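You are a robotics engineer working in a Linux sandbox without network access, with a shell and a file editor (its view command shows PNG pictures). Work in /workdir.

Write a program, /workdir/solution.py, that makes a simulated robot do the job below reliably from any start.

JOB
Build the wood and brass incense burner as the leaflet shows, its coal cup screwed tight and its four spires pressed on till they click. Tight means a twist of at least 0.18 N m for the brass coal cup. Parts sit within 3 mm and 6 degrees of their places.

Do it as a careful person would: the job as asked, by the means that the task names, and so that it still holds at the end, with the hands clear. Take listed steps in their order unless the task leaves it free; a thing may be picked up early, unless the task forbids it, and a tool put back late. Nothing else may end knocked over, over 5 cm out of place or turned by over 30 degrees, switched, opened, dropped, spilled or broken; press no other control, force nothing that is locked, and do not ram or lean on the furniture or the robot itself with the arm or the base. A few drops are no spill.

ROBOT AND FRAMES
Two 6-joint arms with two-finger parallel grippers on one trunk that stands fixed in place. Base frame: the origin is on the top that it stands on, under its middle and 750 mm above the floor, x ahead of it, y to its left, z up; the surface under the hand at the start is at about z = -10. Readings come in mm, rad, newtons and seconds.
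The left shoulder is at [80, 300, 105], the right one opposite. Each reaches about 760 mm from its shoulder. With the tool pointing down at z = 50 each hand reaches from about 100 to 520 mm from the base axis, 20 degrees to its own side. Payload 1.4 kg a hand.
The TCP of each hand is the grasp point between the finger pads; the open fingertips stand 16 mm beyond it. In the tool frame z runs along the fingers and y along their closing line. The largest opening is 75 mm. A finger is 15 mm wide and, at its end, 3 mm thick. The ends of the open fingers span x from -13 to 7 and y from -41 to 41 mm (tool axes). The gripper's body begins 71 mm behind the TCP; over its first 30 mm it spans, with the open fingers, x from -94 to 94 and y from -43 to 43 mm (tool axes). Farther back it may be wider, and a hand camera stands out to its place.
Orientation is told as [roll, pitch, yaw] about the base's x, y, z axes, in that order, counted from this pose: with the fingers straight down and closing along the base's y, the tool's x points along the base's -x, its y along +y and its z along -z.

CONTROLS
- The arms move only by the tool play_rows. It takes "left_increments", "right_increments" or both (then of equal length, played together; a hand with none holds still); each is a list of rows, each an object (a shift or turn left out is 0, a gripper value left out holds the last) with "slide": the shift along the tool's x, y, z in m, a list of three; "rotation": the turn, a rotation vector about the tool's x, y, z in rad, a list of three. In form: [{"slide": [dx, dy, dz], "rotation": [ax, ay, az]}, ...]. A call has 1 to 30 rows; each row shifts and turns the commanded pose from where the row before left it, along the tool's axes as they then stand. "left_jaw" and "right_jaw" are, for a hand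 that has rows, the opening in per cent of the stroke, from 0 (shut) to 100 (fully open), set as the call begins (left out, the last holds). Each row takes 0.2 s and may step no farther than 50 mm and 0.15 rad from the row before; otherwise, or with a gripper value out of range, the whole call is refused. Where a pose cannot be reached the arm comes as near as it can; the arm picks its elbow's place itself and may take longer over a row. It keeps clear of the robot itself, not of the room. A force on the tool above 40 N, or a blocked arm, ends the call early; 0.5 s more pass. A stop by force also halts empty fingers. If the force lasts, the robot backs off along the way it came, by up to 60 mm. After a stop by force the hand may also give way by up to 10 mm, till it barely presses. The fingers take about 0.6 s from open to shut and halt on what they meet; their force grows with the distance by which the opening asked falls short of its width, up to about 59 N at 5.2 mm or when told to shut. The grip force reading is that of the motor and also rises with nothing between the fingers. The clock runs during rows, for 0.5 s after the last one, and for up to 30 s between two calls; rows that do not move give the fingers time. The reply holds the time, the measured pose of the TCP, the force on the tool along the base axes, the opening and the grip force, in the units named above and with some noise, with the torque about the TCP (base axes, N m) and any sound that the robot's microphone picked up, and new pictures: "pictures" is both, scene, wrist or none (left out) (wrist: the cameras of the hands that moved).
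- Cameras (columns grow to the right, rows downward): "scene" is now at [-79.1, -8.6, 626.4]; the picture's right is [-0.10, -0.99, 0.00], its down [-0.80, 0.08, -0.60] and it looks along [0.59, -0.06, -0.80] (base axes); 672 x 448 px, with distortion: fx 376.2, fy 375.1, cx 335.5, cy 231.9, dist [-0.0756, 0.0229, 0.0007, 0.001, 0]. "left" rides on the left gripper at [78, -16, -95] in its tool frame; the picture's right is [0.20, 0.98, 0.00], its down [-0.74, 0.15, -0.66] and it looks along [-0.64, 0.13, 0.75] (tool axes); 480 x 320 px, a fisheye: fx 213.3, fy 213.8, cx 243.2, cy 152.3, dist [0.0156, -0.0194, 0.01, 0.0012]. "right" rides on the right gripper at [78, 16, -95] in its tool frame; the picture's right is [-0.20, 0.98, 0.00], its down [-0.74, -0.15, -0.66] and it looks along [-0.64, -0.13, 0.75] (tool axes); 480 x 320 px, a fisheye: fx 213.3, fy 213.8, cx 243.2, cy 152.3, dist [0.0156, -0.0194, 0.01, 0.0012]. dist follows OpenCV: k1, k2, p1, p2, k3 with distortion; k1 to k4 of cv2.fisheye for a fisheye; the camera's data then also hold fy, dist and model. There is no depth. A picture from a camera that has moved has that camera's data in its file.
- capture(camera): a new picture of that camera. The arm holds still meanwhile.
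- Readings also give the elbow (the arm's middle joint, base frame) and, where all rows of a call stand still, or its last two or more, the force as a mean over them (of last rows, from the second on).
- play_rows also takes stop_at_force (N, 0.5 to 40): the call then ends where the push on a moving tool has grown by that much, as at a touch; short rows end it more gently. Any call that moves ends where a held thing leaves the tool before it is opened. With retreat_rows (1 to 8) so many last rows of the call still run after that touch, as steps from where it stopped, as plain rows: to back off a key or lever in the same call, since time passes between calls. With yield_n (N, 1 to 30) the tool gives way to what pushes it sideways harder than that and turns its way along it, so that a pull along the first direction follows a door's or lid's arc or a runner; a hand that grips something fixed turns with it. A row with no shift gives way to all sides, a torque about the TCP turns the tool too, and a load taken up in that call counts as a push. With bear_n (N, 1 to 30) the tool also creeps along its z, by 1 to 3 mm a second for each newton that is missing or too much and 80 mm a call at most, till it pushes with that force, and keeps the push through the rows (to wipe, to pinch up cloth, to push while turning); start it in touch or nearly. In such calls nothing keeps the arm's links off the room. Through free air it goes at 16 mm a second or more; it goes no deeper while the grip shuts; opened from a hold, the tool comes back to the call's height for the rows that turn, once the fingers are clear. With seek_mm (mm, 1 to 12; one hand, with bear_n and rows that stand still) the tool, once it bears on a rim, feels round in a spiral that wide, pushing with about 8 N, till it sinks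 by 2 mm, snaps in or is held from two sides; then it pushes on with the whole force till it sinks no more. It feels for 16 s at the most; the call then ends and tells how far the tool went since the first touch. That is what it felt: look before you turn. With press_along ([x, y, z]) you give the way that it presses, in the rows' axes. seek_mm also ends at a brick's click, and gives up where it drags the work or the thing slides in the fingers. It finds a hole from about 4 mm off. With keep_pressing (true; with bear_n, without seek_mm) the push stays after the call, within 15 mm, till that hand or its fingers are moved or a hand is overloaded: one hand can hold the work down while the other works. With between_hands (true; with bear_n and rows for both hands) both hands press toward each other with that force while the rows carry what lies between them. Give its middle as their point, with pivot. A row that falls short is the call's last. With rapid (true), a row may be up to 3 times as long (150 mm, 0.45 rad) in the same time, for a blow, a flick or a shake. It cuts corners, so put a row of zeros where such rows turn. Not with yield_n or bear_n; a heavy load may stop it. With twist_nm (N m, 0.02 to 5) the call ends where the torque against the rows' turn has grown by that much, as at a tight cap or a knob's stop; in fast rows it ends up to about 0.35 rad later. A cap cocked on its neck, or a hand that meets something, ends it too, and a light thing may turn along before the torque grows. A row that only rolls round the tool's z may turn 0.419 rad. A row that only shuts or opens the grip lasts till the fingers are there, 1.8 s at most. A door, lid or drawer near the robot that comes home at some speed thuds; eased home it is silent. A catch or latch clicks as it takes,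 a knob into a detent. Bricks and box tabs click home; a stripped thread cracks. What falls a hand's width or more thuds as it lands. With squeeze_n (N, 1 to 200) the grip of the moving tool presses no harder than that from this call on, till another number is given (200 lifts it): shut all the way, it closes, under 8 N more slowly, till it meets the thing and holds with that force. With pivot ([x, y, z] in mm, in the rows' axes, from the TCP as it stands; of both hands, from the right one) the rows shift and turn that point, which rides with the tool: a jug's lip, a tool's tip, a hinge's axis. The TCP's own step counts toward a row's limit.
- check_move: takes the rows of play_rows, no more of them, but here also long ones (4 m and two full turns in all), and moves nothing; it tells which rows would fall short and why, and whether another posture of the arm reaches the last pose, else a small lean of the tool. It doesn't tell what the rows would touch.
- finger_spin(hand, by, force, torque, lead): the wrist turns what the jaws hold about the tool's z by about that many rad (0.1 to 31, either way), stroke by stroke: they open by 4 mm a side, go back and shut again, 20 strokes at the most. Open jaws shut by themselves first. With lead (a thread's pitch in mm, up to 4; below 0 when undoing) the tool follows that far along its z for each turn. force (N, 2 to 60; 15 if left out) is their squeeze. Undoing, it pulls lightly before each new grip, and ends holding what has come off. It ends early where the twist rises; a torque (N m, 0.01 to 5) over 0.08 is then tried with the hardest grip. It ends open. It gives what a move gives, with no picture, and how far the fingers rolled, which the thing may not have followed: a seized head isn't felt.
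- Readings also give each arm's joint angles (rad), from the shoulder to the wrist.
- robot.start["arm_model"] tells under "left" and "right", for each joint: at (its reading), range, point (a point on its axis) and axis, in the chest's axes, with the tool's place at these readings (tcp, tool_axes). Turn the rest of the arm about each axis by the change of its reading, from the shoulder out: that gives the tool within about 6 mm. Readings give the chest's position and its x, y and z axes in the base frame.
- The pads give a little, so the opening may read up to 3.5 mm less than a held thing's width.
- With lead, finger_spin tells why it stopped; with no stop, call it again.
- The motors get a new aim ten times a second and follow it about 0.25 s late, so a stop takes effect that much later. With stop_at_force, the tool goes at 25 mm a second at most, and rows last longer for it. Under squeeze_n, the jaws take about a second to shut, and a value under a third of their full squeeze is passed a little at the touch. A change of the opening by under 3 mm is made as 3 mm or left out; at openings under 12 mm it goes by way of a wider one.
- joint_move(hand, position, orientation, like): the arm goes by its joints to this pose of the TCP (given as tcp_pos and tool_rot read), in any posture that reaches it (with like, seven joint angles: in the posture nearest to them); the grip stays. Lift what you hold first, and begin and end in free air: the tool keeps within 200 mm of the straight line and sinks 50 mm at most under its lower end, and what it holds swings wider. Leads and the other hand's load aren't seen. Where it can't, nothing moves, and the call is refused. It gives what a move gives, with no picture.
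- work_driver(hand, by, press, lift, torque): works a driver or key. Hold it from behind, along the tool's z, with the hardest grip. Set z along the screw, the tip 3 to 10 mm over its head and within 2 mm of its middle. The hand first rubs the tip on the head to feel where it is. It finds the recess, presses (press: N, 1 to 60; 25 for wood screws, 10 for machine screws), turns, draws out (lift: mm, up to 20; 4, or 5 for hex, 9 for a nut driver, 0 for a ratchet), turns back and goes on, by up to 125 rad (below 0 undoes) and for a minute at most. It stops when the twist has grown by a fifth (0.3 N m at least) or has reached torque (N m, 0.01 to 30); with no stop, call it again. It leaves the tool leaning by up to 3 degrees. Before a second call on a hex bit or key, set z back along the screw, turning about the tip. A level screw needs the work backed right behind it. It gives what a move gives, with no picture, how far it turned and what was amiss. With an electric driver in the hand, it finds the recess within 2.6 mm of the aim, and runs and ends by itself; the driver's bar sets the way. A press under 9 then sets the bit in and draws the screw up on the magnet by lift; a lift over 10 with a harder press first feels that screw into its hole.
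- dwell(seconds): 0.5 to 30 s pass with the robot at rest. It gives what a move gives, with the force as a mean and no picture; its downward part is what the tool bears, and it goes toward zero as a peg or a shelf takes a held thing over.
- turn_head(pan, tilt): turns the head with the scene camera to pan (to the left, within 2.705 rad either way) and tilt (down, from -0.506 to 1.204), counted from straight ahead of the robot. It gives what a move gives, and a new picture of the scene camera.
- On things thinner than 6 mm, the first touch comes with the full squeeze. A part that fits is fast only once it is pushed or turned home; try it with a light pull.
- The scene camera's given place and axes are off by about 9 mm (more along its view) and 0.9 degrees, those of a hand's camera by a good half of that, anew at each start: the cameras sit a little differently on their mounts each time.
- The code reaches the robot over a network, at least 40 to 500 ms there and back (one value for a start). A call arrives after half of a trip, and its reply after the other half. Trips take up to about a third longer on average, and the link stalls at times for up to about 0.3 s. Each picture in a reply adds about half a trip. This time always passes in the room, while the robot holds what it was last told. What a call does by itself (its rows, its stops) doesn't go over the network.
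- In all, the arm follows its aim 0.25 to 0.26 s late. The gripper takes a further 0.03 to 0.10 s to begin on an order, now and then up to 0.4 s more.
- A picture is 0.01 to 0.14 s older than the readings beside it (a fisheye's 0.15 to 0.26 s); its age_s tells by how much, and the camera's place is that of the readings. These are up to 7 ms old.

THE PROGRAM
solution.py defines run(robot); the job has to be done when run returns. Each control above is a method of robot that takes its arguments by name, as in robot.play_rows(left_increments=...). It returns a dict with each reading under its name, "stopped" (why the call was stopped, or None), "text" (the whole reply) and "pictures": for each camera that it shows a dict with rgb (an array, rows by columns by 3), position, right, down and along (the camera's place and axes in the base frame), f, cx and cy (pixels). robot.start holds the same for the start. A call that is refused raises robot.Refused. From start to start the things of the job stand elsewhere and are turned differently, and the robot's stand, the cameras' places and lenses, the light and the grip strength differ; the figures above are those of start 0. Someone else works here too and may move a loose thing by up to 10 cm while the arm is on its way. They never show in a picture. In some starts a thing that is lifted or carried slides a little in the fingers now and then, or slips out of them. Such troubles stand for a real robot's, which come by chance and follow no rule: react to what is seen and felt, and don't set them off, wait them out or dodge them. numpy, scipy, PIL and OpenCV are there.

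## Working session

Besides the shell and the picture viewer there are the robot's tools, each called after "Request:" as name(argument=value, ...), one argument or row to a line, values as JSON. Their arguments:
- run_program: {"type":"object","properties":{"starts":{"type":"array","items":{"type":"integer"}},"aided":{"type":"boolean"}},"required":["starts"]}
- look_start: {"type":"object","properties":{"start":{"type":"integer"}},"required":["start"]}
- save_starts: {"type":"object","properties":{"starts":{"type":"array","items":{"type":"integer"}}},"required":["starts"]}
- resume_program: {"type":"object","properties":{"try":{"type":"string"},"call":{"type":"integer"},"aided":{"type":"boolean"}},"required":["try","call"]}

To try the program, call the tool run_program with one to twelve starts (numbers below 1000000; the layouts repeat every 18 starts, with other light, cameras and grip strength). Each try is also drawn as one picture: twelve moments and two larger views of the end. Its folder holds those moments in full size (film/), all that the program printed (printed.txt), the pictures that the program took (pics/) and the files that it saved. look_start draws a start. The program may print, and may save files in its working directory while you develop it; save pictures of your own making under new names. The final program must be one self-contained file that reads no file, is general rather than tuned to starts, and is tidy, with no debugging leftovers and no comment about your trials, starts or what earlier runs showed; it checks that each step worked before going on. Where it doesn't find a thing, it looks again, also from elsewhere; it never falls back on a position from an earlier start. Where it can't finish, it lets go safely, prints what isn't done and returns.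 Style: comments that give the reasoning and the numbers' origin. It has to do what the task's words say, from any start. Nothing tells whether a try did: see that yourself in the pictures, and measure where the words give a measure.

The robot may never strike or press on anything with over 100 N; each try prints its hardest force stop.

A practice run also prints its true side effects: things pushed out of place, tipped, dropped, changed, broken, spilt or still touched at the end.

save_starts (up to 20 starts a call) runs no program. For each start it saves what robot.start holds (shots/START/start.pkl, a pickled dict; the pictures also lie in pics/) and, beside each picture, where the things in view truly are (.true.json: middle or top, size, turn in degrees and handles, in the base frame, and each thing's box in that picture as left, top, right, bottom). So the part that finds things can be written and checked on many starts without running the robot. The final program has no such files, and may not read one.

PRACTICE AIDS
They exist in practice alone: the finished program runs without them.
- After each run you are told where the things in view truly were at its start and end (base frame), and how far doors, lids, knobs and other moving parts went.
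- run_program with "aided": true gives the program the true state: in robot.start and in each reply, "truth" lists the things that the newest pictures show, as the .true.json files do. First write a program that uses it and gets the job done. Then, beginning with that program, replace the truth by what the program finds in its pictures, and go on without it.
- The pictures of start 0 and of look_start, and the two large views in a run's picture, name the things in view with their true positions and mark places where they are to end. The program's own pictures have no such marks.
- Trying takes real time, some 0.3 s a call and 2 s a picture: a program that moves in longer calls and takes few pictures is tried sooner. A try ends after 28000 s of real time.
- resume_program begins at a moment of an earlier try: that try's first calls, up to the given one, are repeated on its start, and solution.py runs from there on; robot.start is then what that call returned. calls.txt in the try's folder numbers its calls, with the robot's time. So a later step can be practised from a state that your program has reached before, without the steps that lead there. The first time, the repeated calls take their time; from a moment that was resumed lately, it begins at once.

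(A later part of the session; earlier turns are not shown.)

```bash
cd /workdir && cat src/f_belief.py src/g_hand.py
```

```text
# --------------------------------------------------------------------------------------
# What is where. Arms and cameras are off by far more than the fits allow, so one Kalman
# filter estimates their errors together with the poses of all things.
# --------------------------------------------------------------------------------------

def variances(shifts, degrees):
    """The covariance of a small motion, from its standard deviations."""
    return np.diag(np.r_[np.ones(3) * shifts, np.ones(3) * degrees * DEG] ** 2)


def restated(spread, frame):
    """The covariance of a pose's small motion, restated for that of its parent."""
    return adjoint(frame) @ spread @ adjoint(frame).T


class Belief:
    """The joint covariance of the errors of all frames."""

    def __init__(self):
        self.frames, self.cov = [], np.zeros((0, 0))

    def add(self, frame, spread):
        self.frames.append(frame)
        self.cov = np.pad(self.cov, (0, len(spread)))
        frame.slot = slice(len(self.cov) - len(spread), len(self.cov))
        self.cov[frame.slot, frame.slot] = spread

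    def slopes(self, a, b):
        """The small motion of frame b, as seen from a, that each error gives."""
        return adjoint(inverse(b.pose)) @ (b.slopes() - a.slopes())

    def spread(self, a, b):
        slopes = self.slopes(a, b)
        return slopes @ self.cov @ slopes.T

    def chain(self, a, b):
        """The frames whose errors change the pose of b as seen from a."""
        slopes = self.slopes(a, b)
        return {frame for frame in self.frames if abs(slopes[:, frame.slot]).max() > 1e-6}

    def slack(self, frames):
        """What mishaps to these frames would add to the covariance."""
        return block_diag(*[frame.slack * (frame in frames) for frame in self.frames])

    def learn(self, a, b, found, after, noise):
        """Take in a fit of b's pose seen from a, which narrowed spread + noise down to after."""
        illusion = np.zeros(6)  # the share of the surprise that is put down to the fit itself
        for _ in range(3):  # the slopes change a little as the frames move
            slopes = self.slopes(a, b)
            before = slopes @ self.cov @ slopes.T + noise
            gain = self.cov @ slopes.T @ inverse(before)
            surprise = motion(nudged(a.sees(b), illusion), found)
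            illusion += noise @ inverse(before) @ surprise
            for frame in self.frames:
                frame.correct(gain[frame.slot] @ surprise)
        self.cov -= gain @ (before - after) @ gain.T
        self.cov = (self.cov + self.cov.T) / 2

    def tie(self, a, b, misses):
        """Take in that misses(b's pose seen from a), in standard deviations, are about zero."""
        values = np.array([misses(nudged(a.sees(b), step)) for step in 1e-5 * np.eye(7, 6)])
        slopes = (values[:6] - values[6]).T / 1e-5 @ self.slopes(a, b)
        gain = self.cov @ slopes.T @ inverse(slopes @ self.cov @ slopes.T + np.eye(len(slopes)))
        for frame in self.frames:
            frame.correct(-gain[frame.slot] @ values[6])
        self.cov -= gain @ slopes @ self.cov


class Frame:
    """An uncertain pose that rides on its parent, if it has one.

    Its slack is the covariance of a mishap that may have moved it unnoticed."""

    def __init__(self, belief, parent, local, spread):
        self.belief, self.parent, self.local, self.slack = belief, parent, local, 0 * spread
        belief.add(self, spread)

    @property
    def pose(self):
        return self.parent.pose @ self.local if self.parent else self.local

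    def rides_on(self, other):
        return self is other or bool(self.parent) and self.parent.rides_on(other)

    def sees(self, other):
        return inverse(self.pose) @ other.pose

    def own_slopes(self):
        return adjoint(self.pose)

    def slopes(self):
        """Its small motion about the base's origin for each error of the belief."""
        slopes = self.parent.slopes() if self.parent else np.zeros((6, len(self.belief.cov)))
        slopes[:, self.slot] = self.own_slopes()
        return slopes

    def correct(self, error):
        self.local = nudged(self.local, error)

    def loosen(self, spread):
        self.belief.cov[self.slot, self.slot] += spread

    def put(self, parent, local, spread):
        """Forget where it was."""
        self.parent, self.local = parent, local
        self.belief.cov[self.slot] = self.belief.cov[:, self.slot] = 0
        self.loosen(spread)

    def attach(self, parent):
        """From now on it rides on another frame, with all the doubt that lies between them."""
        change = np.eye(len(self.belief.cov))
        change[self.slot] = self.belief.slopes(parent, self)
        self.belief.cov = change @ self.belief.cov @ change.T
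        self.parent, self.local = parent, parent.sees(self)


class Linkage(Frame):
    """An arm's end on its stand. Each joint is off its reading by a fixed offset, by a sag
    that grows with the lever of the hand's weight, and by play that changes as it moves."""

    OFFSET = np.array([1.5, 1.5, 1.5, 2.5, 2.5, 2.5]) * DEG
    SAG = np.array([0.01, 0.6, 0.6, 1.0, 1.0, 0.01]) * DEG  # for 300 mm of lever
    PLAY = np.array([0.12, 0.12, 0.12, 0.22, 0.22, 0.22]) * DEG

    def __init__(self, belief, arm):
        self.arm, self.errors = arm, np.zeros((3, 6))
        self.angles = arm.solve(arm.read)
        stand = Frame(belief, None, pose(arm.base), variances(4, [1, 1, 0.01]))
        spread = np.diag(np.r_[self.OFFSET, self.SAG, self.PLAY] ** 2)
        super().__init__(belief, stand, shifted(arm.read, -arm.base), spread)
        self.slack = np.diag(np.r_[2 * self.PLAY, np.zeros(6), 2 * self.PLAY] ** 2)

    def levers(self, angles):
        *links, tool = self.arm.chain(angles)
        weight = apply(tool, [-44, 0, -120])  # the gripper's motor
        return np.stack([np.cross(link[..., :3, joint[0]], weight - link[..., :3, 3])[..., 2]
                         for link, joint in zip(links, JOINTS)], -1) / 300

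    def bend(self, angles):
        """What the joints truly stand at, beyond these readings."""
        offset, sag, play = self.errors
        return offset + sag * self.levers(angles) + play

    def own_slopes(self):
        joints = (adjoint(self.parent.pose @ pose(self.local[:3, 3]))
                  @ self.arm.jacobian(self.angles + self.bend(self.angles)))
        return np.hstack([joints, joints * self.levers(self.angles), joints])

    def correct(self, error):
        self.errors += error.reshape(3, 6)
        self.local = shifted(self.arm.chain(self.angles + self.bend(self.angles))[-1], -self.arm.base)

    def follow(self):
        """Take in the arm's new reading. The farther it went, the less is known of its play."""
        angles = self.arm.solve(self.arm.read)
        kept = np.exp(-norm(angles - self.angles) / 0.25)
        self.angles, cov = angles, self.belief.cov
        play = slice(self.slot.stop - 6, self.slot.stop)
        cov[play] *= kept
        cov[:, play] *= kept
        cov[play, play] += np.diag((1 - kept ** 2) * self.PLAY ** 2)
        self.errors[2] *= kept
        self.correct(np.zeros(18))


class Thing(Frame):
    """A thing of some kind. It has no parent as long as its place is not known."""

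    def __init__(self, belief, kind):
        super().__init__(belief, None, pose(), variances(1, 1))
        self.kind, self.fitted = kind, False
        self.upset = False  # whether it may lie in another way than the usual one
        self.misses = []  # the places where a close look did not show it

    @property
    def root(self):
        """The lowest of the things that it rides on, or else itself."""
        return self.parent.root if isinstance(self.parent, Thing) else self

    @property
    def known(self):
        return bool(self.root.parent)

    @property
    def middle(self):
        return apply(self.pose, self.kind.body.middle)

    def level(self, shift, degrees, unevenness=0.01):
        """The covariance of its sliding and turning on a level face."""
        return restated(variances([shift, shift, unevenness], [unevenness, unevenness, degrees]),
                        inverse(self.pose) @ pose(self.middle))

    def missed(self, place):
        """How often a close look has not shown it near a place."""
        return sum(norm((place - at)[:2]) < 25 for at in self.misses)

    def lose(self):
        """Its place is no longer known. The last one is kept, to begin the search with."""
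        self.parent, self.local, self.fitted = None, self.pose, False

    def restate(self, change):
        """Take it to lie another way round, with the same doubts about its place."""
        slopes = np.eye(len(self.belief.cov))
        slopes[self.slot, self.slot] = adjoint(inverse(change))
        self.belief.cov = slopes @ self.belief.cov @ slopes.T
        self.local, self.slack = self.local @ change, restated(self.slack, inverse(change))


# --------------------------------------------------------------------------------------
# The hands, in true poses.
# --------------------------------------------------------------------------------------

# Balls that cover an arm, from its pictures: the link (6 is the tool), the place, the radius.
ARM_BALLS = ([(1, (0, y, z), 48) for y, z in ((0, 130), (0, 175), (0, 220), (20, 264), (-20, 264))]
             + [(2, (x, 0, 60), 44) for x in (50, 100, 150, 200, 245)]
             + [(3, (0, 0, -74), 42), (3, (55, 0, -65), 44), (6, (-44, 0, -125), 40)]
             + [(6, (x, y, -82), 22) for x in (-78, -55, -33, -10) for y in (-22, 0, 22)])
# The robot's own fixed parts, fitted to where check_move draws the line: the camera's pole,
# and the arms' shoulders on their plates.
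FIXTURES = ([Body(FINGER, [(0, 0), (53, 0), (53, 58), (34, 62), (34, 102), (20, 110), (20, 250),
                           (0, 250)]),
             Body(FINGER, [(0, 0), (60, 0), (60, 450), (0, 450)], at=(-45, 0, 250))]
            + [Body(FINGER, [(0, 0), (55, 0), (68, 25), (68, 60), (55, 95), (25, 120), (0, 120)],
                    at=(60, y, 60)) for y in (300, -300)]
            + [Body(FINGER, [(0, 0), (39, 0), (39, 66), (0, 66)], True, (60, y + aside, 0))
               for y in (300, -300) for aside in (-66, 0, 66)])
PARKED = np.array([0, -0.7, 1.8, 0.4, 0, 0])  # reared up, out of the scene camera's view


@functools.lru_cache(None)
def finger_balls(opening):
    """Rows of x, y, z and radius for balls that fill both fingers."""
    sections, balls = np.array(FINGER_SECTIONS)[::-1], []
    for z in (14, 8, 1, -7, -17, -29, -43, -59):
        rear, front, inner, outer = (np.interp(z, sections[:, 0], column) for column in sections.T[1:])
        radius = (outer - inner) / 2 + 0.5
        count = int((front - rear) / max(2 * radius, 6)) + 1
        balls += [(x, side * (opening + inner + outer) / 2, z, radius) for side in (1, -1)
                  for x in np.linspace(rear + radius, front - radius, count)]
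    roots = [(x, side * (opening / 2 + 20), -63, 10) for x in (-86, 0) for side in (1, -1)]
    return np.array(balls + roots)


class Hand(Arm):
    """An arm with its gripper and its camera, moved by where they are believed to be."""

    def __init__(self, link, belief, name, side):
        super().__init__(link, name, side)
        self.linkage = Linkage(belief, self)
        self.tool = Frame(belief, self.linkage, pose(), variances(2, 0.7))
        mount = inverse(self.read) @ View(link.reply['pictures'][name]).given
        self.camera = Frame(belief, self.tool, mount, variances([3.5, 3.5, 7], 0.4))
        root = np.array([0, 0, -95])  # where the camera's bracket leaves the gripper
        self.cover = ARM_BALLS + [(6, root + share * (apply(mount, -12 * UP) - root), radius)
                                  for share, radius in ((0.3, 14), (0.6, 14), (1, 21))]
        self.calibrated = False  # whether the camera has yet seen where the fingers are
        self.held = self.origin = None  # the thing in it, and where that was taken from

    def parked(self):
        return norm(self.solve(self.command) - PARKED) < 0.15

    def holds(self, thing):
        """Whether the opening suits a thing; the pads give by up to 3.5 mm."""
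        return -5 < self.opening - thing.kind.span(thing.sees(self.tool)) < 3

    def posture(self, tools):
        """The joint readings that put the tool at these true poses."""
        ends = inverse(self.linkage.parent.pose) @ tools @ inverse(self.tool.local)
        angles = self.solve(shifted(ends, self.base))
        return angles - self.linkage.bend(angles)

    def balls(self, postures, opening=None, skin=None):
        """Middles and radii of balls that cover the arm, and if asked its fingers and load."""
        stand = self.linkage.parent.pose @ pose(-self.base)
        links = [stand @ link for link in self.chain(postures + self.linkage.bend(postures))]
        links[6] = links[6] @ self.tool.local
        middles = [apply(links[link], [place]) for link, place, _ in self.cover]
        radii = [radius for *_, radius in self.cover]
        if opening is not None:
            middles.append(apply(links[6], finger_balls(round(opening))[:, :3]))
            radii += list(finger_balls(round(opening))[:, 3])
        if skin is not None:
            middles.append(apply(links[6], skin))
            radii += [3] * len(skin)
        return np.concatenate(middles, -2), np.array(radii)

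    def leeway(self, postures, opening):
        """How much nearer to its own body the robot would let the arm come, to 8 mm."""
        links = self.chain(postures)
        balls = [ball for ball in self.cover if ball[0] > 1]
        tips = finger_balls(round(opening))
        middles = np.concatenate([apply(links[6], tips[:, :3])]
                                 + [apply(links[link], [place]) for link, place, _ in balls], -2)
        # The balls round the forearm are generous.
        radii = np.r_[tips[:, 3], [radius - 12 * (link < 6) for link, _, radius in balls]]
        gaps = np.min([body.distance(middles) for body in FIXTURES], 0) - radii
        camera = apply(inverse(links[1]) @ links[6], balls[-1][1])  # as seen from the upper arm
        return np.minimum(gaps.min(-1), norm(np.minimum(camera, [np.inf, np.inf, 0])) - 52) - 5

    def nudge(self, tool, step=8, ease=0, **options):
        """Move the command by as much as the tool is off a pose, and ease a share of any
        sideways push."""
        angles = (self.solve(self.command) + self.posture(tool) - self.solve(self.read)
                  - ease * self.give(self.tip())[:, :2] @ self.push()[:2])
        self.move(self.line(angles, step, 0.1), **options)

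    def tip(self):
        """The held thing's lower end, or else the fingertips, in the tool's frame."""
        return self.held.local[:3, 3] if self.held else 8 * UP

    def slip(self, shifts, degrees):
        """The covariance of the held thing's moving between the pads, by the tool's axes."""
        return restated(variances(shifts, degrees), inverse(self.held.local) @ pose(8 * UP))

    def burden(self):
        """The joints' lag under the weight of the held thing."""
        if not self.held:
            return 0
        kind = self.held.kind
        return self.give(apply(self.held.local, kind.body.middle))[:, Z] * kind.weight

    def push(self):
        """The force and torque that the tip exerts.

        The joints' lag tells this better than the force reading. Friction blurs it by 0.3
        degrees and the command by 0.7 mm, so the likeliest push is taken, not the exact one."""
        give = self.give(self.tip())
        likely = np.diag([4.0, 4, 15, 100, 100, 300]) ** 2
        blur = inverse(self.jacobian(self.solve(self.read)))[:, :3] * (3 if self.adrift else 0.7)
        spread = give @ likely @ give.T + blur @ blur.T + np.eye(6) * (0.3 * DEG) ** 2
        push = likely @ give.T @ inverse(spread) @ (self.lag() - self.burden())
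        # A joint at its stop hides its share, but the upward reading is never 5 N too high.
        push[Z] = min(push[Z], 5 - self.load[Z])
        return push

    def reach(self, tool, point, within=(0.6, 0.6, 1)):
        """Bring a point of the tool to its place, though the joints stick and slip."""
        for _ in range(8):
            miss = apply(tool, point) - apply(self.tool.pose, point)
            if -self.push()[Z] > 2.5 and -4 < miss[Z] < 0:  # it drags on something, so stay above that
                tool = shifted(tool, (0.7 - miss[Z]) * UP)
                self.exert(tool, point, 0)
            elif norm(miss / within) < 1:
                break
            elif norm(self.push()[:3]) > 7:
                raise Mishap(f'the {self.name} hand met something on its way')
            else:
                self.nudge(tool)

    def exert(self, tool, point, force):
        """Take a pose in which a point of the tool presses down with a force.

        A command that merely went deeper would make the soft wrist push sideways too."""
        angles = self.posture(tool)
        self.move(self.line(angles - force * self.give(point, angles)[:, Z], 5, 0.13))
```

```bash
cd /workdir && cat src/h_world.py src/i_search.py
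```

```text
# --------------------------------------------------------------------------------------
# The table with all that is on it: looking at it, and keeping clear of it.
# --------------------------------------------------------------------------------------

# A thing counts as seen if the first share of its edges lies where it should: the shiny
# cup often shows no more. Chance and half-right fits stay under the second.
SEEN, SURE = 0.45, 0.64


class World:
    """The link to the robot, and all that is known of it and of the things."""

    def __init__(self, robot):
        self.robot, self.reply = robot, robot.start
        self.belief = Belief()
        # The top lies up to a centimetre under the base's origin.
        self.table = Frame(self.belief, None, pose(-5 * UP), variances([0.01, 0.01, 4], 0.01))
        self.hands = [Hand(self, self.belief, 'left', 1), Hand(self, self.belief, 'right', -1)]
        self.neck = Frame(self.belief, None, pose(), variances(0, 0))
        self.eye = Frame(self.belief, self.neck, pose(), variances([6, 6, 12], 0.8))
        self.stock = [Thing(self.belief, kind) for kind in
                      [LEAFLET, FOOT, HEAD, HOLDER, TIN, CUP, DOME, SPINDLE] + [PILLAR, SPIRE] * 4]
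        self.heard = ''
        self.setbacks, self.dice = 0, np.random.default_rng(0)
        self.daring = 0  # how much of the margin to the robot's own body is given up
        for hand in self.hands:
            self.see_fingers(hand, View(robot.start['pictures'][hand.name]))

    @property
    def things(self):
        return [thing for thing in self.stock if thing.known]

    def all(self, kind):
        return [thing for thing in self.stock if thing.kind is kind]

    def call(self, control, **arguments):
        try:
            self.reply = getattr(self.robot, control)(**arguments)
        except self.robot.Refused as refusal:
            raise Mishap(f'{control} was refused: {refusal}') from refusal
        self.heard += str(self.reply.get('heard') or '')
        for hand in self.hands:
            hand.hear(self.reply)
            hand.linkage.follow()
        return self.reply

    def picture(self, hand=None):
        """A new picture from a hand's camera, or from the scene camera, and that camera."""
        name = hand.name if hand else 'scene'
        view = View(self.robot.capture(camera=name)['pictures'][name])
        if not hand:
            self.neck.local = view.given
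        elif not hand.calibrated:
            self.see_fingers(hand, view)
        return view, hand.camera if hand else self.eye

    def see_fingers(self, hand, view):
        """The fingers' outline tells how the camera sits on its mount. A fit that begins at a
        wrong distance settles on one finger only, so several are tried."""
        noise = variances(0.3, 0.2)
        spread = self.belief.spread(hand.camera, hand.tool) + noise
        starts = [shifted(hand.camera.sees(hand.tool), far * UP) for far in range(-20, 21, 5)]
        fit = max((Fit(view, [(fingers(hand.opening, 3), start)], spread) for start in starts),
                  key=lambda fit: fit.quality)
        if fit.quality > 0.75:  # one finger alone gives about a half
            self.belief.learn(hand.camera, hand.tool, fit.frame, fit.spread, noise)
            hand.calibrated = True

    def scene(self, camera, but=()):
        """All that a camera may have in view, in its frame."""
        eye = inverse(camera.pose)
        scene = [(thing.kind.shape, eye @ thing.pose) for thing in self.things if thing not in but]
        for hand in self.hands:
            middles, radii = hand.balls(hand.linkage.angles)
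            count = len(ARM_BALLS) if camera is hand.camera else None
            scene += [(fingers(hand.opening), eye @ hand.tool.pose),
                      (Shape([Balls(middles[:count], radii[:count])]), eye)]
        return scene

    def orient(self, view, camera, thing, changes, leeway):
        """If a thing fits the picture badly, try it in poses that are changed in these ways."""
        spread, scene = self.belief.spread(camera, thing) + leeway, self.scene(camera, [thing])

        def quality(change):
            return Fit(view, [(thing.kind.shape, camera.sees(thing) @ change)] + scene,
                       restated(spread, inverse(change))).quality

        present = quality(pose())
        if present < 0.8:
            best = max(changes, key=quality)
            if quality(best) > max(present + 0.1, 0.6):
                thing.loosen(leeway)
                thing.restate(best)

    def see(self, view, camera, thing):
        """Correct the belief by a thing's outline.

        Returns how well it fits, 0 if it is not there, or None if it is hidden."""
        if view.fisheye and thing.parent is self.table and lean(thing.pose) > 20 * DEG:
            # Which way a lying thing points is hard to tell from afar.
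            turns = inverse(thing.pose) @ about(thing.middle, turn(Z, SPINS)) @ thing.pose
            self.orient(view, camera, thing, turns, thing.level(5, 10))
        start = camera.sees(thing)
        # What a fit cannot know: the model's size is good to 0.3 per cent, which tells as distance.
        middle = thing.kind.body.middle
        noise = variances(0.15, 0.25)
        noise[:3, :3] += np.outer(*[0.003 * (inverse(start)[:3, 3] - middle)] * 2)
        noise = restated(noise, pose(middle))
        family = [thing] + [other for other in self.things if other.parent.rides_on(thing)]
        scene = [(each.kind.shape, camera.sees(each)) for each in family] + self.scene(camera, family)
        tight = self.belief.spread(camera, thing) + noise
        # What is fitted, or shown by other things in this picture to be in place, has not moved.
        doubted = (self.belief.chain(camera, thing) - view.confirmed
                   - {other for other in self.stock if other.fitted})
        slack, slopes = self.belief.slack(doubted), self.belief.slopes(camera, thing)
        fit, loose = (Fit(view, scene, spread, len(family))
                      for spread in (tight, tight + slopes @ slack @ slopes.T))
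        # More is asked of a close look that says that something has moved unnoticed, and of
        # one at a square thing, since that sets the arm's errors for all that follows.
        strict = SURE if view.fisheye and (thing.kind is not CUP or thing.fitted) else SEEN
        square = thing.kind in (FOOT, HEAD, HOLDER)
        needed = strict if square else SEEN
        count = len(loose.outline.points)
        if (loose.quality > max(strict, fit.quality - 0.03)
                and count > 100 * square  # a mere corner fits many places
                and (loose.evidence(loose.prior) > loose.evidence(tight) + 5
                     or loose.quality > fit.quality + max(0.1, 1.2 / count ** 0.5))):
            fit = loose
        # Pillars stand 52 mm apart or more, so beyond 24 it may be the next one that fits.
        twin = thing.kind is PILLAR and isinstance(thing.parent, Thing) and norm(fit.shift()[:2]) > 24
        if fit.quality <= needed or fit.surprise() > 40 or twin:
            return 0 if fit.visible() else None
        self.belief.cov += slack * (fit is loose)
        self.belief.learn(camera, thing, fit.frame, fit.spread, noise)
        view.confirmed |= doubted | {thing}
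        return fit.quality

    def see_all(self, view, camera, things):
        """How well each thing fits. Those that show most go first, for they mislead least; but
        a pillar waits for its base, lest it be taken for its neighbour."""
        def rank(thing):
            scene = [(thing.kind.shape, camera.sees(thing))] + self.scene(camera, [thing])
            return thing.kind is PILLAR, -len(Outline(view, scene).points)

        return {thing: self.see(view, camera, thing) for thing in sorted(things, key=rank)}

    def look(self, hand, things):
        """Take a picture and look for these things in it. Returns those seen."""
        return [thing for thing, seen in self.see_all(*self.picture(hand), things).items() if seen]

    def around(self, place, reach):
        return [thing for thing in self.things if thing.kind not in (LEAFLET, TIN)
                and norm(thing.middle - place) < reach + thing.kind.body.extent]

    def gaps(self, points, but=()):
        """How far points are from the nearest thing."""
        gaps = np.full(points.shape[:-1], float(NEAR))
        for thing in self.things:
            if thing not in but:
                local = apply(inverse(thing.pose), points)
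                for body in thing.kind.shape.bodies:
                    gaps = np.minimum(gaps, body.distance(local))
        return gaps

    def clearance(self, hand, postures, opening, but=(), skin=None):
        """How near the arm, and the skin of what it holds, come to anything in each posture."""
        middles, radii = hand.balls(postures, opening, skin)
        bulky = len(hand.cover)
        heights = middles[..., 2] - self.table.pose[2, 3]
        # Fingers and load may all but touch the table.
        heights[..., bulky:] += 14 * (heights[..., bulky:] - radii[bulky:] + 1.5)
        gaps = np.minimum(heights, self.gaps(middles, but))
        other = self.hands[hand is self.hands[0]]
        for middle, radius in zip(*other.balls(PARKED)):
            gaps[..., :bulky] = np.minimum(gaps[..., :bulky],
                                           norm(middles[..., :bulky, :] - middle) - radius - 20)
        # The robot keeps some 8 mm off its own body, but only by its readings.
        return np.min([(gaps - radii).min(-1), hand.leeway(postures, opening) + self.daring,
                       hand.leeway(postures + hand.linkage.bend(postures), opening) + 8], 0)

    def stops(self, hand, end):
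        """Postures by which a way may leave its end: over it, round about, and drawn in."""
        shifts = np.vstack([np.outer([40, 80, 130, 190, 260], UP),
                            self.dice.normal(UP, 0.8, (40, 3)) * np.linspace(20, 140, 40)[:, None]])
        raised = np.clip(hand.solve(shifted(hand.chain(end)[-1], shifts)),
                         np.minimum(end, LOWEST + 0.1), np.maximum(end, HIGHEST - 0.06))
        return np.vstack([raised, [end[0], -0.25, 1.4, 1.3, 0, 0], [end[0], *PARKED[1:]]])

    def route(self, hand, goal, opening):
        """Postures that lead to a goal high over the things, by the shortest way that is clear."""
        ends = np.array([hand.solve(hand.command), goal])
        skin = apply(hand.held.local, hand.held.kind.skin) if hand.held else None
        places = hand.chain(ends)[-1][:, :3, 3]
        tight = self.clearance(hand, ends, opening, [hand.held], skin)

        def risk(postures):
            """The cost of coming within 30 mm of things, or within 110 mm of the table, where
            one may have been moved to. Less is asked near the way's ends."""
            tools = hand.chain(postures)[-1]
            offsets = tools[:, None, :3, 3] - places
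            gaps = self.clearance(hand, postures, opening, [hand.held], skin)
            wish = np.minimum(30, (tight + 0.25 * norm(offsets)).min(1))
            low = apply(tools, [[0, 0, 16]] if skin is None else skin)[..., 2].min(1)
            sunk = np.minimum(110, 0.8 * norm(offsets[..., :2]).min(1)) - low
            return np.where(gaps < np.minimum(wish - 3, wish / 3), np.inf,
                            np.maximum(wish - gaps - 2, 0) / 4 + np.maximum(sunk, 0) / 20)

        stops = np.vstack([ends] + [self.stops(hand, end) for end in ends])
        lengths, risks = norm(stops[:, None] - stops) + 0.15, risk(stops)
        # A leg is checked in full only once it is part of the way that seems best.
        costs, checked = lengths + np.maximum(risks[:, None], risks), set()
        while True:
            totals, onward = dijkstra(costs, indices=1, return_predecessors=True)
            if np.isinf(totals[0]):
                raise Mishap(f'there is no clear way for the {hand.name} arm')
            way = [0]
            while way[-1] != 1:
                way.append(onward[way[-1]])
            legs = set(zip(way, way[1:])) - checked
            if not legs:
                return stops[way[1:]]
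            for a, b in legs:
                leg = np.linspace(stops[a], stops[b], int(lengths[a, b] / 0.035))
                costs[a, b] = costs[b, a] = lengths[a, b] + risk(leg).max()
            checked |= legs

    def travel(self, hand, goal, opening=None):
        """Go to a posture through free air, with the other arm out of the way."""
        other = self.hands[hand is self.hands[0]]
        if goal is not PARKED:
            self.park(other)
        for _ in range(3):
            way = self.route(hand, goal, max(hand.opening, opening or 0))
            trouble = hand.play(hand.sweep(way, *((30, 0.11) if hand.held else ())), opening, 1)
            if not trouble:
                return hand.anchor()
            if self.reply['stopped']:  # a row that merely fell short is worth another try
                break
        raise Mishap(f'the {hand.name} arm stopped: {trouble}')

    def park(self, hand):
        if not hand.parked():
            self.travel(hand, PARKED)


# --------------------------------------------------------------------------------------
# Search: finding things on the table by their colours and silhouettes.
# --------------------------------------------------------------------------------------

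# A tint is the pair of logarithms of red over green and green over blue. The table's stays
# under 0.12, in shadow too. Each material's points its own way, within these degrees.
HUES = {RED: (-5, 14), WOOD: (-30, 38), BEECH: (54, 58), BRASS: (65, 82)}
Sighting = collections.namedtuple('Sighting', 'score thing frame')


class Search:
    """Goes over one picture for the things whose places are not known."""

    def __init__(self, world, view, camera):
        self.world, self.view, self.camera = world, view, camera
        tint = -np.diff(np.log(view.colour + 0.04))
        self.hue, self.depth = bearing(tint) / DEG, norm(tint)
        self.mask()

    def mask(self):
        """Make the maps to match against. What arms or known things cover has no say in them."""
        grid = np.mgrid[:self.view.size[0]:2, :self.view.size[1]:2].T + 0.5
        pixels = grid.reshape(-1, 2)
        owner = trace(self.world.scene(self.camera), self.view.rays(pixels))[2]
        free = ((owner < 0) & self.view.shows(pixels, 0)).reshape(grid.shape[:2])
        self.free = cv2.erode(cv2.resize(free.astype(np.float32), self.view.size), None)
        # Dark wood pales where it shines, and the table has light stains: light needs more tint.
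        light = self.view.colour[..., 1]
        self.coloured = (self.free * (abs(self.hue - 25) < 75)
                         * np.clip(self.depth / 0.12 / (0.3 + light) - 1, 0, 1))
        self.bare = self.free * (self.depth < 0.2) * (light > DARK)
        # A pixel votes 1 for its own material and about 0 for another. The table votes -1,
        # but a grey that is too dark for it may be sheen on wood, and abstains.
        pale = (self.free - self.coloured) * np.clip((light - 0.3) / 0.15, 0, 1)
        self.votes = {}
        for material, hues in HUES.items():
            likeness = np.exp(-((self.hue - np.clip(self.hue, *hues)) / 11) ** 2)
            self.votes[material] = self.coloured * (1.1 * likeness - 0.1) - pale

    def pixels(self, points):
        """Where points, given in the table's frame, appear."""
        return self.view.pixels(apply(self.camera.sees(self.world.table), points))

    @staticmethod
    def read(image, pixels):
        return cv2.remap(image.astype(np.float32), pixels.astype(np.float32), None, cv2.INTER_LINEAR)

    def patches(self, image, height, radius, count=8):
        """The places in reach where a map, laid flat at a height, has a patch of some size."""
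        x, y = np.mgrid[-200:900:4, -900:900:4]
        places = np.stack([x, y, np.full(x.shape, height)], -1)
        flat, bare = (self.read(each, self.pixels(places)) for each in (image, self.bare))
        peaks = cv2.GaussianBlur(flat, (0, 0), radius / 6) - cv2.GaussianBlur(flat, (0, 0), radius / 3)
        found = ((peaks == ndimage.maximum_filter(peaks, 7)) & (peaks > 0.05)
                 & (cv2.GaussianBlur(bare, (0, 0), radius / 2) > 0.25)
                 & (np.hypot(x - 60, abs(y) - 300) < 750))
        return places[found][np.argsort(-peaks[found])[:count]]

    def find_leaflet(self, leaflet):
        """Its pictures are darker than the paper 45 mm to either side of each. It has to be
        found before the parts, or they might be taken for them."""
        best, most = None, 0.17
        offsets = np.mgrid[-20:21:5, -20:21:5, :1].reshape(3, -1, 1).transpose(1, 2, 0)
        for place in self.patches(self.coloured, LEAFLET_PRINT[0, 2], 35, 30):
            axes = turn(Z, bearing(place) + np.arange(-150, -29, 3) * DEG)
            frames = (pose(place + offsets, axes) @ pose(-LEAFLET_PRINT[0])).reshape(-1, 4, 4)
            left, *inked, right = (self.read(self.view.colour[..., 2], self.pixels(
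                apply(frames, LEAFLET_PRINT + [x, 0, 0]))) for x in (-45, -12, 0, 12, 45))
            scores = np.clip(np.minimum(left, right) - inked, 0, 0.4).mean((0, 2))
            if scores.max() > most:
                best, most = frames[scores.argmax()], scores.max()
        if best is not None:
            self.adopt(leaflet, best)

    def match(self, thing, frame):
        """Slide the silhouette of a thing, with all that it carries, to where it fits best."""
        seen = self.camera.sees(self.world.table) @ frame
        family = [(other.kind, seen @ thing.sees(other)) for other in self.world.stock
                  if other.rides_on(thing)]
        corners = np.vstack([self.view.pixels(apply(at, kind.skin)) for kind, at in family])
        low, high = corners.min(0), corners.max(0)
        step = max(0.7, (high - low).max() / 32)
        size = ((high - low) / step).astype(int)
        grid = low + step * np.mgrid[-16:size[0] + 17, -16:size[1] + 17].T
        inner = grid[9:-9, 9:-9]
        _, material, owner = (a.reshape(inner.shape[:2]) for a in trace(
            [(kind.shape, at) for kind, at in family], self.view.rays(inner.reshape(-1, 2))))
        gap = ndimage.distance_transform_edt(owner < 0)
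        inside, rim = gap == 0, (gap > 1.5 / step) & (gap < 5.5)

        def total(image, where):
            return cv2.matchTemplate(self.read(image, grid), where.astype(np.float32), cv2.TM_CCORR)

        scores = (sum(total(self.votes[m], material == m) for m in np.unique(material[inside]))
                  - total(self.coloured, rim) / 2)
        best = np.unravel_index(scores.argmax(), scores.shape)
        shown = total(self.free, inside)[best]
        # It has to be mostly in view, of the right colours, and mostly surrounded by our table.
        if (shown <= 0.7 * inside.sum() or scores[best] < 0.3 * shown
                or total(self.bare, rim)[best] < 0.55 * rim.sum()):
            return None
        middle = apply(frame, thing.kind.body.middle)
        eye = self.world.table.sees(self.camera)
        ray = eye[:3, :3] @ self.view.rays([self.pixels(middle) + step * np.subtract(best[::-1], 9)])[0]
        distance = (middle[2] - eye[2, 3]) / ray[2]
        return Sighting(scores[best] * (step * distance / self.view.focal[0]) ** 2, thing,
                        shifted(frame, eye[:3, 3] + distance * ray - middle))

    def sightings(self, thing):
        kind, table, scene = thing.kind, self.camera.sees(self.world.table), self.world.scene(self.camera)
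        for rest in kind.rests[:None if thing.upset else 1]:
            headings = SPINS[::2] if rest else SPINS[:6] if kind.body.square else SPINS[:1]
            # A square thing is taken to have turned least, so that its load stays where it is.
            frames = kind.resting(rest, bearing(thing.local[:3, 0]) + headings - 45 * DEG)
            height = apply(frames[0], kind.body.middle)[2]
            for place in self.patches(np.maximum(self.votes[kind.body.material], 0), height,
                                      0.6 * kind.body.extent):
                if not self.view.fisheye and thing.missed(place) > 1:
                    continue  # something else looks like it from afar
                found = [self.match(thing, frame) for frame in shifted(frames, place * [1, 1, 0])]
                # Silhouettes of kindred shapes differ by a tenth, so the edges have a say too.
                for score, _, frame in sorted(filter(None, found), key=lambda s: -s.score)[:3]:
                    spread = restated(variances([4, 4, 0.5], [0.5, 0.5, 10]),
                                      inverse(frame) @ pose(apply(frame, kind.body.middle)))
                    fit = Fit(self.view, [(kind.shape, table @ frame)] + scene, spread)
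                    yield Sighting(score * (0.3 + fit.quality) * (1 if rest == kind.rests[0] else 0.8),
                                   thing, frame)

    def find_parts(self):
        """Give each patch to the kind that explains most of it."""
        lost = {thing.kind: thing for thing in self.world.stock
                if not thing.parent and thing.kind is not LEAFLET}
        sightings = [sighting for thing in lost.values() for sighting in self.sightings(thing)]
        count = len(self.world.things)
        for _, like, frame in sorted(sightings, key=lambda sighting: -sighting.score):
            thing = next((thing for thing in self.world.all(like.kind) if not thing.parent), None)
            # The patch may be taken by now, and each find corrects the camera's pose a little.
            sighting = thing and self.match(thing, frame)
            if sighting:
                self.adopt(thing, sighting.frame)
        if len(self.world.things) > count:  # that may have freed the outline of a neighbour
            self.find_parts()

    def adopt(self, thing, frame):
        """Put a thing on the table where the picture shows it, unless its edges disagree."""
        world, last = self.world, thing.local
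        thing.put(world.table, frame, variances(0.15, 0.15))
        thing.loosen(thing.level(50, 30))
        thing.slack = thing.level(10, 8)
        shown, weights = self.camera.sees(thing), np.linalg.cholesky(inverse(thing.level(3, 8, 50))).T
        world.belief.tie(self.camera, thing, lambda seen: weights @ motion(shown, seen))
        quality = world.see(self.view, self.camera, thing)
        # From afar a thing may be too small to tell. Any wooden edge fits half a pillar.
        if self.view.fisheye if quality is None else quality <= 0.75 * (thing.kind is PILLAR):
            thing.parent, thing.local = None, last
        self.mask()
```

```bash
cd /workdir && cat src/j_plan.py src/k_survey.py
```

```text
# --------------------------------------------------------------------------------------
# Planning: which hand takes a thing how, so that it can also put it where it is to go.
# Costs are about 1 for an awkward but sound choice, and infinite for an impossible one.
# --------------------------------------------------------------------------------------

def wide(kind, hold):
    """The opening in which a hand comes to a thing and leaves it."""
    return min(kind.span(hold) + (12 if kind is SPIRE else 18), 75)


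def backed(tools, distance):
    """Tools drawn back, half along the fingers and half upward: the grasp stays in view."""
    return shifted(tools, distance * unit(UP - tools[..., :3, 2]))


def awkwardness(world, hand, stages, thing, opening=75, caution=1):
    """The cost of each of some alternatives, given the tool's poses (stages x alternatives).

    A plan is made with caution, so that it still holds when things are seen better."""
    postures = hand.posture(np.array(stages))
    # The joints' true stops lie 0.035 rad beyond the ends that the robot keeps its readings to.
    spare = np.minimum(room(postures), room(postures + hand.linkage.bend(postures)) + 0.02).min(0)
    costs = np.full(len(spare), np.inf)
    able = spare > 0.01 + 0.03 * caution
    if able.any():
        postures = postures[:, able]
        gap = world.clearance(hand, postures, opening, [thing]).min(0)
        stretch = np.maximum(1 - postures[0, :, 2], 0)  # a straight arm is soft and inexact
        balks = sum(2 * np.exp(-norm(postures - other).min(0) / 0.3) for other in hand.balked)
        costs[able] = (3 * np.exp(-spare[able] / 0.07) + postures[0, :, 4:] ** 2 @ [0.4, 0.08]
                       + np.where(gap > 1.5 * caution - 0.5, 6 * np.exp(-gap / 4), np.inf)
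                       + stretch + caution * balks)
    # After setbacks chance has a say, so that the same failing choice is not made for ever.
    return costs + 0.3 * caution * min(world.setbacks, 4) * world.dice.random(len(costs))


def grips(kind, frame, cramped):
    """The ways to hold a thing that rests in a pose: its own pose (which end counts as its
    top), the grip, the tool's poses that give that grip, and its cost."""
    ends = [frame, frame @ kind.reversal] if kind in (PILLAR, SPINDLE) else [frame]
    for end in ends:
        if lean(end) < 20 * DEG:
            for hold, cost in kind.grips:
                yield end, hold, spun(end, kind.spins) @ hold, cost
        elif lean(end) < 150 * DEG and not kind.body.square:
            # Where room is short, the hand may lean aside, or take a spire by base and tip.
            skews = range(0, 360, 90 if cramped and kind is SPIRE else 180)
            rolls = np.array([0, 13, -13] if cramped else [0]) * DEG
            for skew, tilt, roll in itertools.product(skews, range(-52, 53, 13), rolls):
                endwise = skew % 180 > 0
                point = kind.body.middle if endwise else UP * kind.hold
                # The fingertips, 16 mm past the TCP and 11 wide, stay 1.5 mm over the table.
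                height = apply(kind.resting(lean(end) / DEG, 0), point)[2] - 1.5
                height -= 5.5 * abs(np.sin(tilt * DEG)) + (kind.width / 2 + 3) * abs(roll)
                depth = max(kind.depth, 16 - height / np.cos(tilt * DEG))
                axes = turn(Z, bearing(end[:3, 2]) + skew * DEG) @ turn(X, roll)
                tool = grip(apply(end, point), depth, tilt, axes)
                if depth < 14:
                    yield end, inverse(end) @ tool, tool[None], (tilt / 40) ** 2 + 2 * endwise + 8 * abs(roll)


def takings(world, hand, thing, hold, tools, caution=1):
    stages = [tools, backed(tools, 20), backed(tools, 50), shifted(tools, 25 * UP)]
    return awkwardness(world, hand, stages, thing, wide(thing.kind, hold), caution)


class Goal:
    """Seats on a base, in every spin, of which any will do for a kind of thing."""

    def __init__(self, kind, base, seats):
        self.base, self.travel = base, kind.travel if isinstance(base, Thing) else 5
        self.seats = np.concatenate([spun(seat, kind.spins) for seat in seats])


def puttings(world, hand, thing, hold, goal, caution=1):
    """The cost of putting a thing, held in some grip, into each seat of a goal."""
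    seats = goal.base.pose @ goal.seats
    tools = seats @ hold
    above = shifted(tools, (goal.travel + 12) * UP)
    stages = [tools, backed(tools, 20), backed(tools, 45), above]
    costs = awkwardness(world, hand, stages, thing, wide(thing.kind, hold), caution)
    if goal.base is not world.table and thing.kind.span(hold) != thing.kind.width:
        costs[:] = np.inf  # a pad covers its hole
    if np.isfinite(costs).any():  # the hand's camera should see where the thing goes in
        mouths = seats[:, :3, 3] + (goal.travel + 3) * UP
        sight = np.linspace(mouths, (above @ hand.camera.local)[:, :3, 3], 20)[2:14]
        costs += 0.7 * (world.gaps(sight, [thing]).min(0) < 4)
        if thing.kind in (CUP, SPIRE) and goal.base is not world.table:
            # Pressing sets the command some 25 mm nearer to the shoulder than the hand is.
            cramped = hand.leeway(hand.posture(tools), thing.kind.width) < 25
            if thing.kind is CUP:  # it needs that room all along a stroke, and a long stroke
                stroke = costs < costs.min() + 1.5
                costs, cramped = costs + 6 / stroke.sum(), cramped[stroke].any()
            costs += 2 * cramped
    return costs


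Way = collections.namedtuple('Way', 'cost thing hand end tool goal', defaults=[np.inf] + [None] * 5)


def cheapest(ways):
    return min(ways, key=lambda way: way.cost, default=Way())


def ways_to_take(world, thing, frame, cramped=False):
    """All ways to take a thing from a pose, the best first."""
    ways = []
    for hand, (end, hold, tools, cost) in itertools.product(world.hands, grips(thing.kind, frame, cramped)):
        costs = cost + takings(world, hand, thing, hold, tools)
        if np.isfinite(costs.min()):
            ways.append(Way(costs.min(), thing, hand, end, tools[costs.argmin()]))
    return sorted(ways, key=lambda way: way.cost)


def best_way(world, ways, goal):
    """Of some ways to take a thing, the best for bringing it straight to a goal."""
    best = Way()
    for way in ways:
        if way.cost < best.cost:
            costs = puttings(world, way.hand, way.thing, inverse(way.end) @ way.tool, goal)
            best = cheapest([best, way._replace(cost=way.cost + costs.min(), goal=goal)])
    return best


def direct_way(world, thing, goal):
    return best_way(world, ways_to_take(world, thing, thing.pose), goal)


def free_spots(world, thing):
    """Poses in which a thing can rest on the table between the arms, the best places first."""
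    kind = thing.kind
    places = np.array([[x, y, 0] for x in range(200, 461, 35) for y in range(-175, 176, 35)])
    disc = np.vstack([ring(share * kind.body.extent, 0, 0, 8) for share in (0.2, 0.6, 1)])
    free = world.gaps(apply(world.table.pose, places[:, None] + disc), [thing]).min(1)
    for _ in range(4):
        best = (np.minimum(free, 45) - norm(places - [290, 0, 0]) / 20).argmax()
        if free[best] < 15:
            break
        place = places[best]
        free[norm(places - place) < 90] = -np.inf
        if kind in (PILLAR, SPIRE):  # these stand too unsteadily
            yield from (pose(place + kind.radius * UP, turn(Z, SPINS[::3]) @ turn(Y, np.pi / 2))
                        @ pose(-kind.body.middle))
        else:
            yield from pose(place, turn(Z, SPINS[:6 if kind.body.square else 1:2]))


def any_way(world, things, goal):
    """The best way for one of some things to a goal, or to a spot from which it can go on."""
    best = cheapest(direct_way(world, thing, goal) for thing in things)
    detour = 3.0  # setting down and taking up again is worth avoiding
    for thing in things:
        ways = ways_to_take(world, thing, thing.pose, True) if best.cost > detour + 2.5 else []
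        best = cheapest([best, best_way(world, ways, goal)])
        for spot in free_spots(world, thing):
            if not ways or best.cost < ways[0].cost + detour + 2.5:
                break
            first = best_way(world, ways[:20], Goal(thing.kind, world.table, [spot]))
            if first.cost + detour < best.cost:
                second = best_way(world, ways_to_take(world, thing, world.table.pose @ spot), goal)
                best = cheapest([best, first._replace(cost=first.cost + detour + second.cost)])
        if best.hand:
            break
    return best


def plan(world, things, goal):
    """If there is no way, go nearer to the robot's body: it keeps clear of that by itself."""
    for need in (0, 6, 12):
        world.daring = need + 2 * min(world.setbacks, 4)
        way = any_way(world, things, goal)
        if way.hand:
            break
    return way


def way_to_shove(world, thing):
    """The best stroke of the shut fingertips, from one pose of the tool to an end, that pushes
    a hemmed-in thing some 45 mm towards the open."""
    skin, ways = apply(thing.pose, thing.kind.skin), []
    under = np.r_[thing.middle[:2], world.table.pose[2, 3]]
    for ahead in turn(Z, SPINS)[..., X]:
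        path = skin + np.outer([0, 15, 30, 45], ahead)[:, None]
        gaps = np.min([world.gaps(path, [thing])]
                      + [body.distance(path) for body in FIXTURES], (0, 2))
        if gaps.min() < min(gaps[0], 0) - 4:  # it may graze along a wall, but not run into it
            continue
        gain = min(gaps[-1], 30) / 8 + ahead @ unit([300, 0, 0] - under)
        behind = 12 - ((skin - under) @ ahead).min()
        stroke = (behind + 35) * ahead
        for hand, tilt in itertools.product(world.hands, (-40, -20, 0, 20, 40)):
            start = under - behind * ahead + (3 + 5.5 * abs(np.sin(tilt * DEG))) * UP
            tools = grip(start, 16, tilt, turn(Z, SPINS[::2]))
            stages = [tools, backed(tools, 50), shifted(tools, stroke / 2), shifted(tools, stroke)]
            costs = awkwardness(world, hand, stages, thing, 0) + (tilt / 40) ** 2 - gain
            if np.isfinite(costs.min()):
                tool = tools[costs.argmin()]
                ways.append(Way(costs.min(), thing, hand, shifted(tool, stroke), tool))
    return cheapest(ways)


# --------------------------------------------------------------------------------------
# Looking round for the things, at the start and whenever one is not where it was.
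# --------------------------------------------------------------------------------------

PANS = (0, 0.75, -0.75)  # with a tilt of 0.95 rad these views cover all that the arms reach
TOUR = [(250, 0)] + [(x, y * side) for side in (1, -1) for x, y in
                     ((450, 130), (250, 280), (430, 450), (220, 560), (0, 520), (80, 130))]
# A pillar that has hopped in its socket may stick there on the end of its tenon, leaning.
WEDGED = np.concatenate([pose((TENON - 3) * UP, turn(Z, SPINS[::step]) @ turn(Y, tilt * DEG))
                         for tilt, step in ((11, 3), (21, 2))])


class Survey(World):

    def vacant(self, thing, base, seats):
        """The seats on a base that no other thing of the same kind has taken."""
        taken = [base.sees(other)[:2, 3] for other in self.all(thing.kind)
                 if other.parent is base and other is not thing]
        return [seat for seat in seats if all(norm(seat[:2, 3] - place) > 15 for place in taken)]

    def seat(self, thing, base, seat):
        thing.put(base, seat, variances([0.4, 0.4, 1], 0.3 if thing.kind is PILLAR else 1))
        thing.slack = variances(2, 3)

    def scan(self, hand=None):
        """Take a picture, and look in it for the things whose places are not known."""
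        view, camera = self.picture(hand)
        self.see_all(view, camera, self.around(camera.pose[:3, 3], 300 if hand else np.inf))
        leaflet, = self.all(LEAFLET)
        if not hand and not leaflet.known:
            Search(self, view, camera).find_leaflet(leaflet)
        Search(self, view, camera).find_parts()
        for thing in self.stock:
            if hand and thing.kind in SEATS and not thing.parent:
                self.try_seats(view, camera, thing)

    def try_seats(self, view, camera, thing):
        """What has got away from the fingers may have dropped into a seat."""
        for kind, seats in [SEATS[thing.kind]] + [(HOLDER, HOLDER_SEATS)] * (thing.kind is PILLAR):
            base, = self.all(kind)
            for seat in self.vacant(thing, base, seats) if base in view.confirmed else ():
                last = thing.local
                self.seat(thing, base, seat)
                if thing.kind is PILLAR:
                    self.orient(view, camera, thing, WEDGED, variances([1, 1, 2], 4))
                if (self.see(view, camera, thing) or 0) > 0.6 + 0.05 * thing.missed(thing.middle):
                    return
                thing.parent, thing.local = None, last

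    def face(self, pan):
        self.call('turn_head', pan=float(pan), tilt=0.95)

    def watch(self, thing):
        self.face(bearing(thing.middle - self.eye.pose[:3, 3]))

    def hover(self, place, hands=None):
        """Bring a free hand's camera to some 270 mm from a place. Returns that hand."""
        choices = []
        for hand, tilt in itertools.product(hands or self.hands, (-35, -15, 5, 22, 40)):
            tools = (pose(place, turn(Z, SPINS)) @ grip(0 * UP, 0, tilt)
                     @ pose(1.2 * hand.camera.local[:3, 3]))
            costs = awkwardness(self, hand, [tools], None) + (np.inf if hand.held else 0)
            choices.append(Way(costs.min() + max(tilt, 0) / 20, hand=hand, tool=tools[costs.argmin()]))
        best = cheapest(choices)
        if np.isinf(best.cost):
            raise Mishap('no hand can look there')
        self.travel(best.hand, best.hand.posture(best.tool), 75)
        return best.hand

    def close_views(self, thing):
        """Go through the views nearest at hand, each time giving the hand whose camera has it,
        or None for the scene camera."""
        yield from [hand for hand in self.hands if not hand.parked()] + [None]
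        if thing.pose[:2, 3].any():  # it has been seen before: under that place, and on the burner
            burner = [other.middle for other in self.things if other.rides_on(*self.all(FOOT))]
            for place in [thing.middle * [1, 1, 0] + 60 * UP] + sorted(burner, key=UP.dot)[-1:]:
                with contextlib.suppress(Mishap):
                    yield self.hover(place)

    def wide_views(self):
        """Likewise through views of the whole table."""
        for hand in self.hands:
            self.park(hand)
        for pan in PANS:
            yield self.face(pan)
        for hand, swivel in itertools.product(self.hands, (1.0, -0.7)):  # parked arms hide a strip
            with contextlib.suppress(Mishap):
                self.travel(hand, PARKED + swivel * hand.side * np.eye(6)[0])
                yield self.face(PANS[hand.side])
        for x, y in TOUR:
            with contextlib.suppress(Mishap):
                yield self.hover([x, y, 60])

    def find(self, thing):
        """Look from more and more places till a thing is found, then face the burner again."""
        if thing.known:
            return
        for _ in range(2):
            for hand in itertools.chain(self.close_views(thing), self.wide_views()):
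                self.scan(hand)
                if thing.known:
                    return self.watch(*self.all(FOOT))
            # It may have been knocked over, or taken for another part: all those are sought anew.
            thing.upset = True
            for other in self.stock:
                if other.parent is self.table and other.kind in SEATS:
                    other.lose()
        raise Failure(f'the {thing.kind.name} cannot be found')

    def take_stock(self):
        for hand in self.hands:
            # Nothing is known yet. Rearing at the shoulder takes a hand up and no farther out.
            hand.play(hand.sweep([hand.solve(hand.command) + [0, -0.5, 0.1, 0, 0, 0]]))
            self.park(hand)
        (leaflet,), (holder,), (foot,) = map(self.all, (LEAFLET, HOLDER, FOOT))
        for pillar, seat in zip(self.all(PILLAR), HOLDER_SEATS):
            self.seat(pillar, holder, seat)  # each is looked at closely before it is taken
        for pan in PANS:
            if not leaflet.known:
                self.face(pan)
                Search(self, *self.picture()).find_leaflet(leaflet)
        for pan in PANS:
            if len(self.things) < len(self.stock):
                self.face(pan)
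                Search(self, *self.picture()).find_parts()
        for hand in self.hands:
            self.calibrate(hand)
        self.watch(foot)

    def calibrate(self, hand):
        """A hand may be 30 mm off its readings. It learns that from on high, over a large thing
        which the scene camera shows not to have been moved meanwhile."""
        for thing in 2 * (self.all(FOOT) + self.all(HEAD) + self.all(HOLDER)):
            with contextlib.suppress(Mishap):
                if thing.known:
                    self.hover(thing.middle + 90 * UP, [hand])
                    self.watch(thing)
                    seen = self.see(*self.picture(), thing)
                    if seen == 0:
                        thing.lose()
                        self.scan()
                    elif seen and self.look(hand, [thing]):
                        return
```

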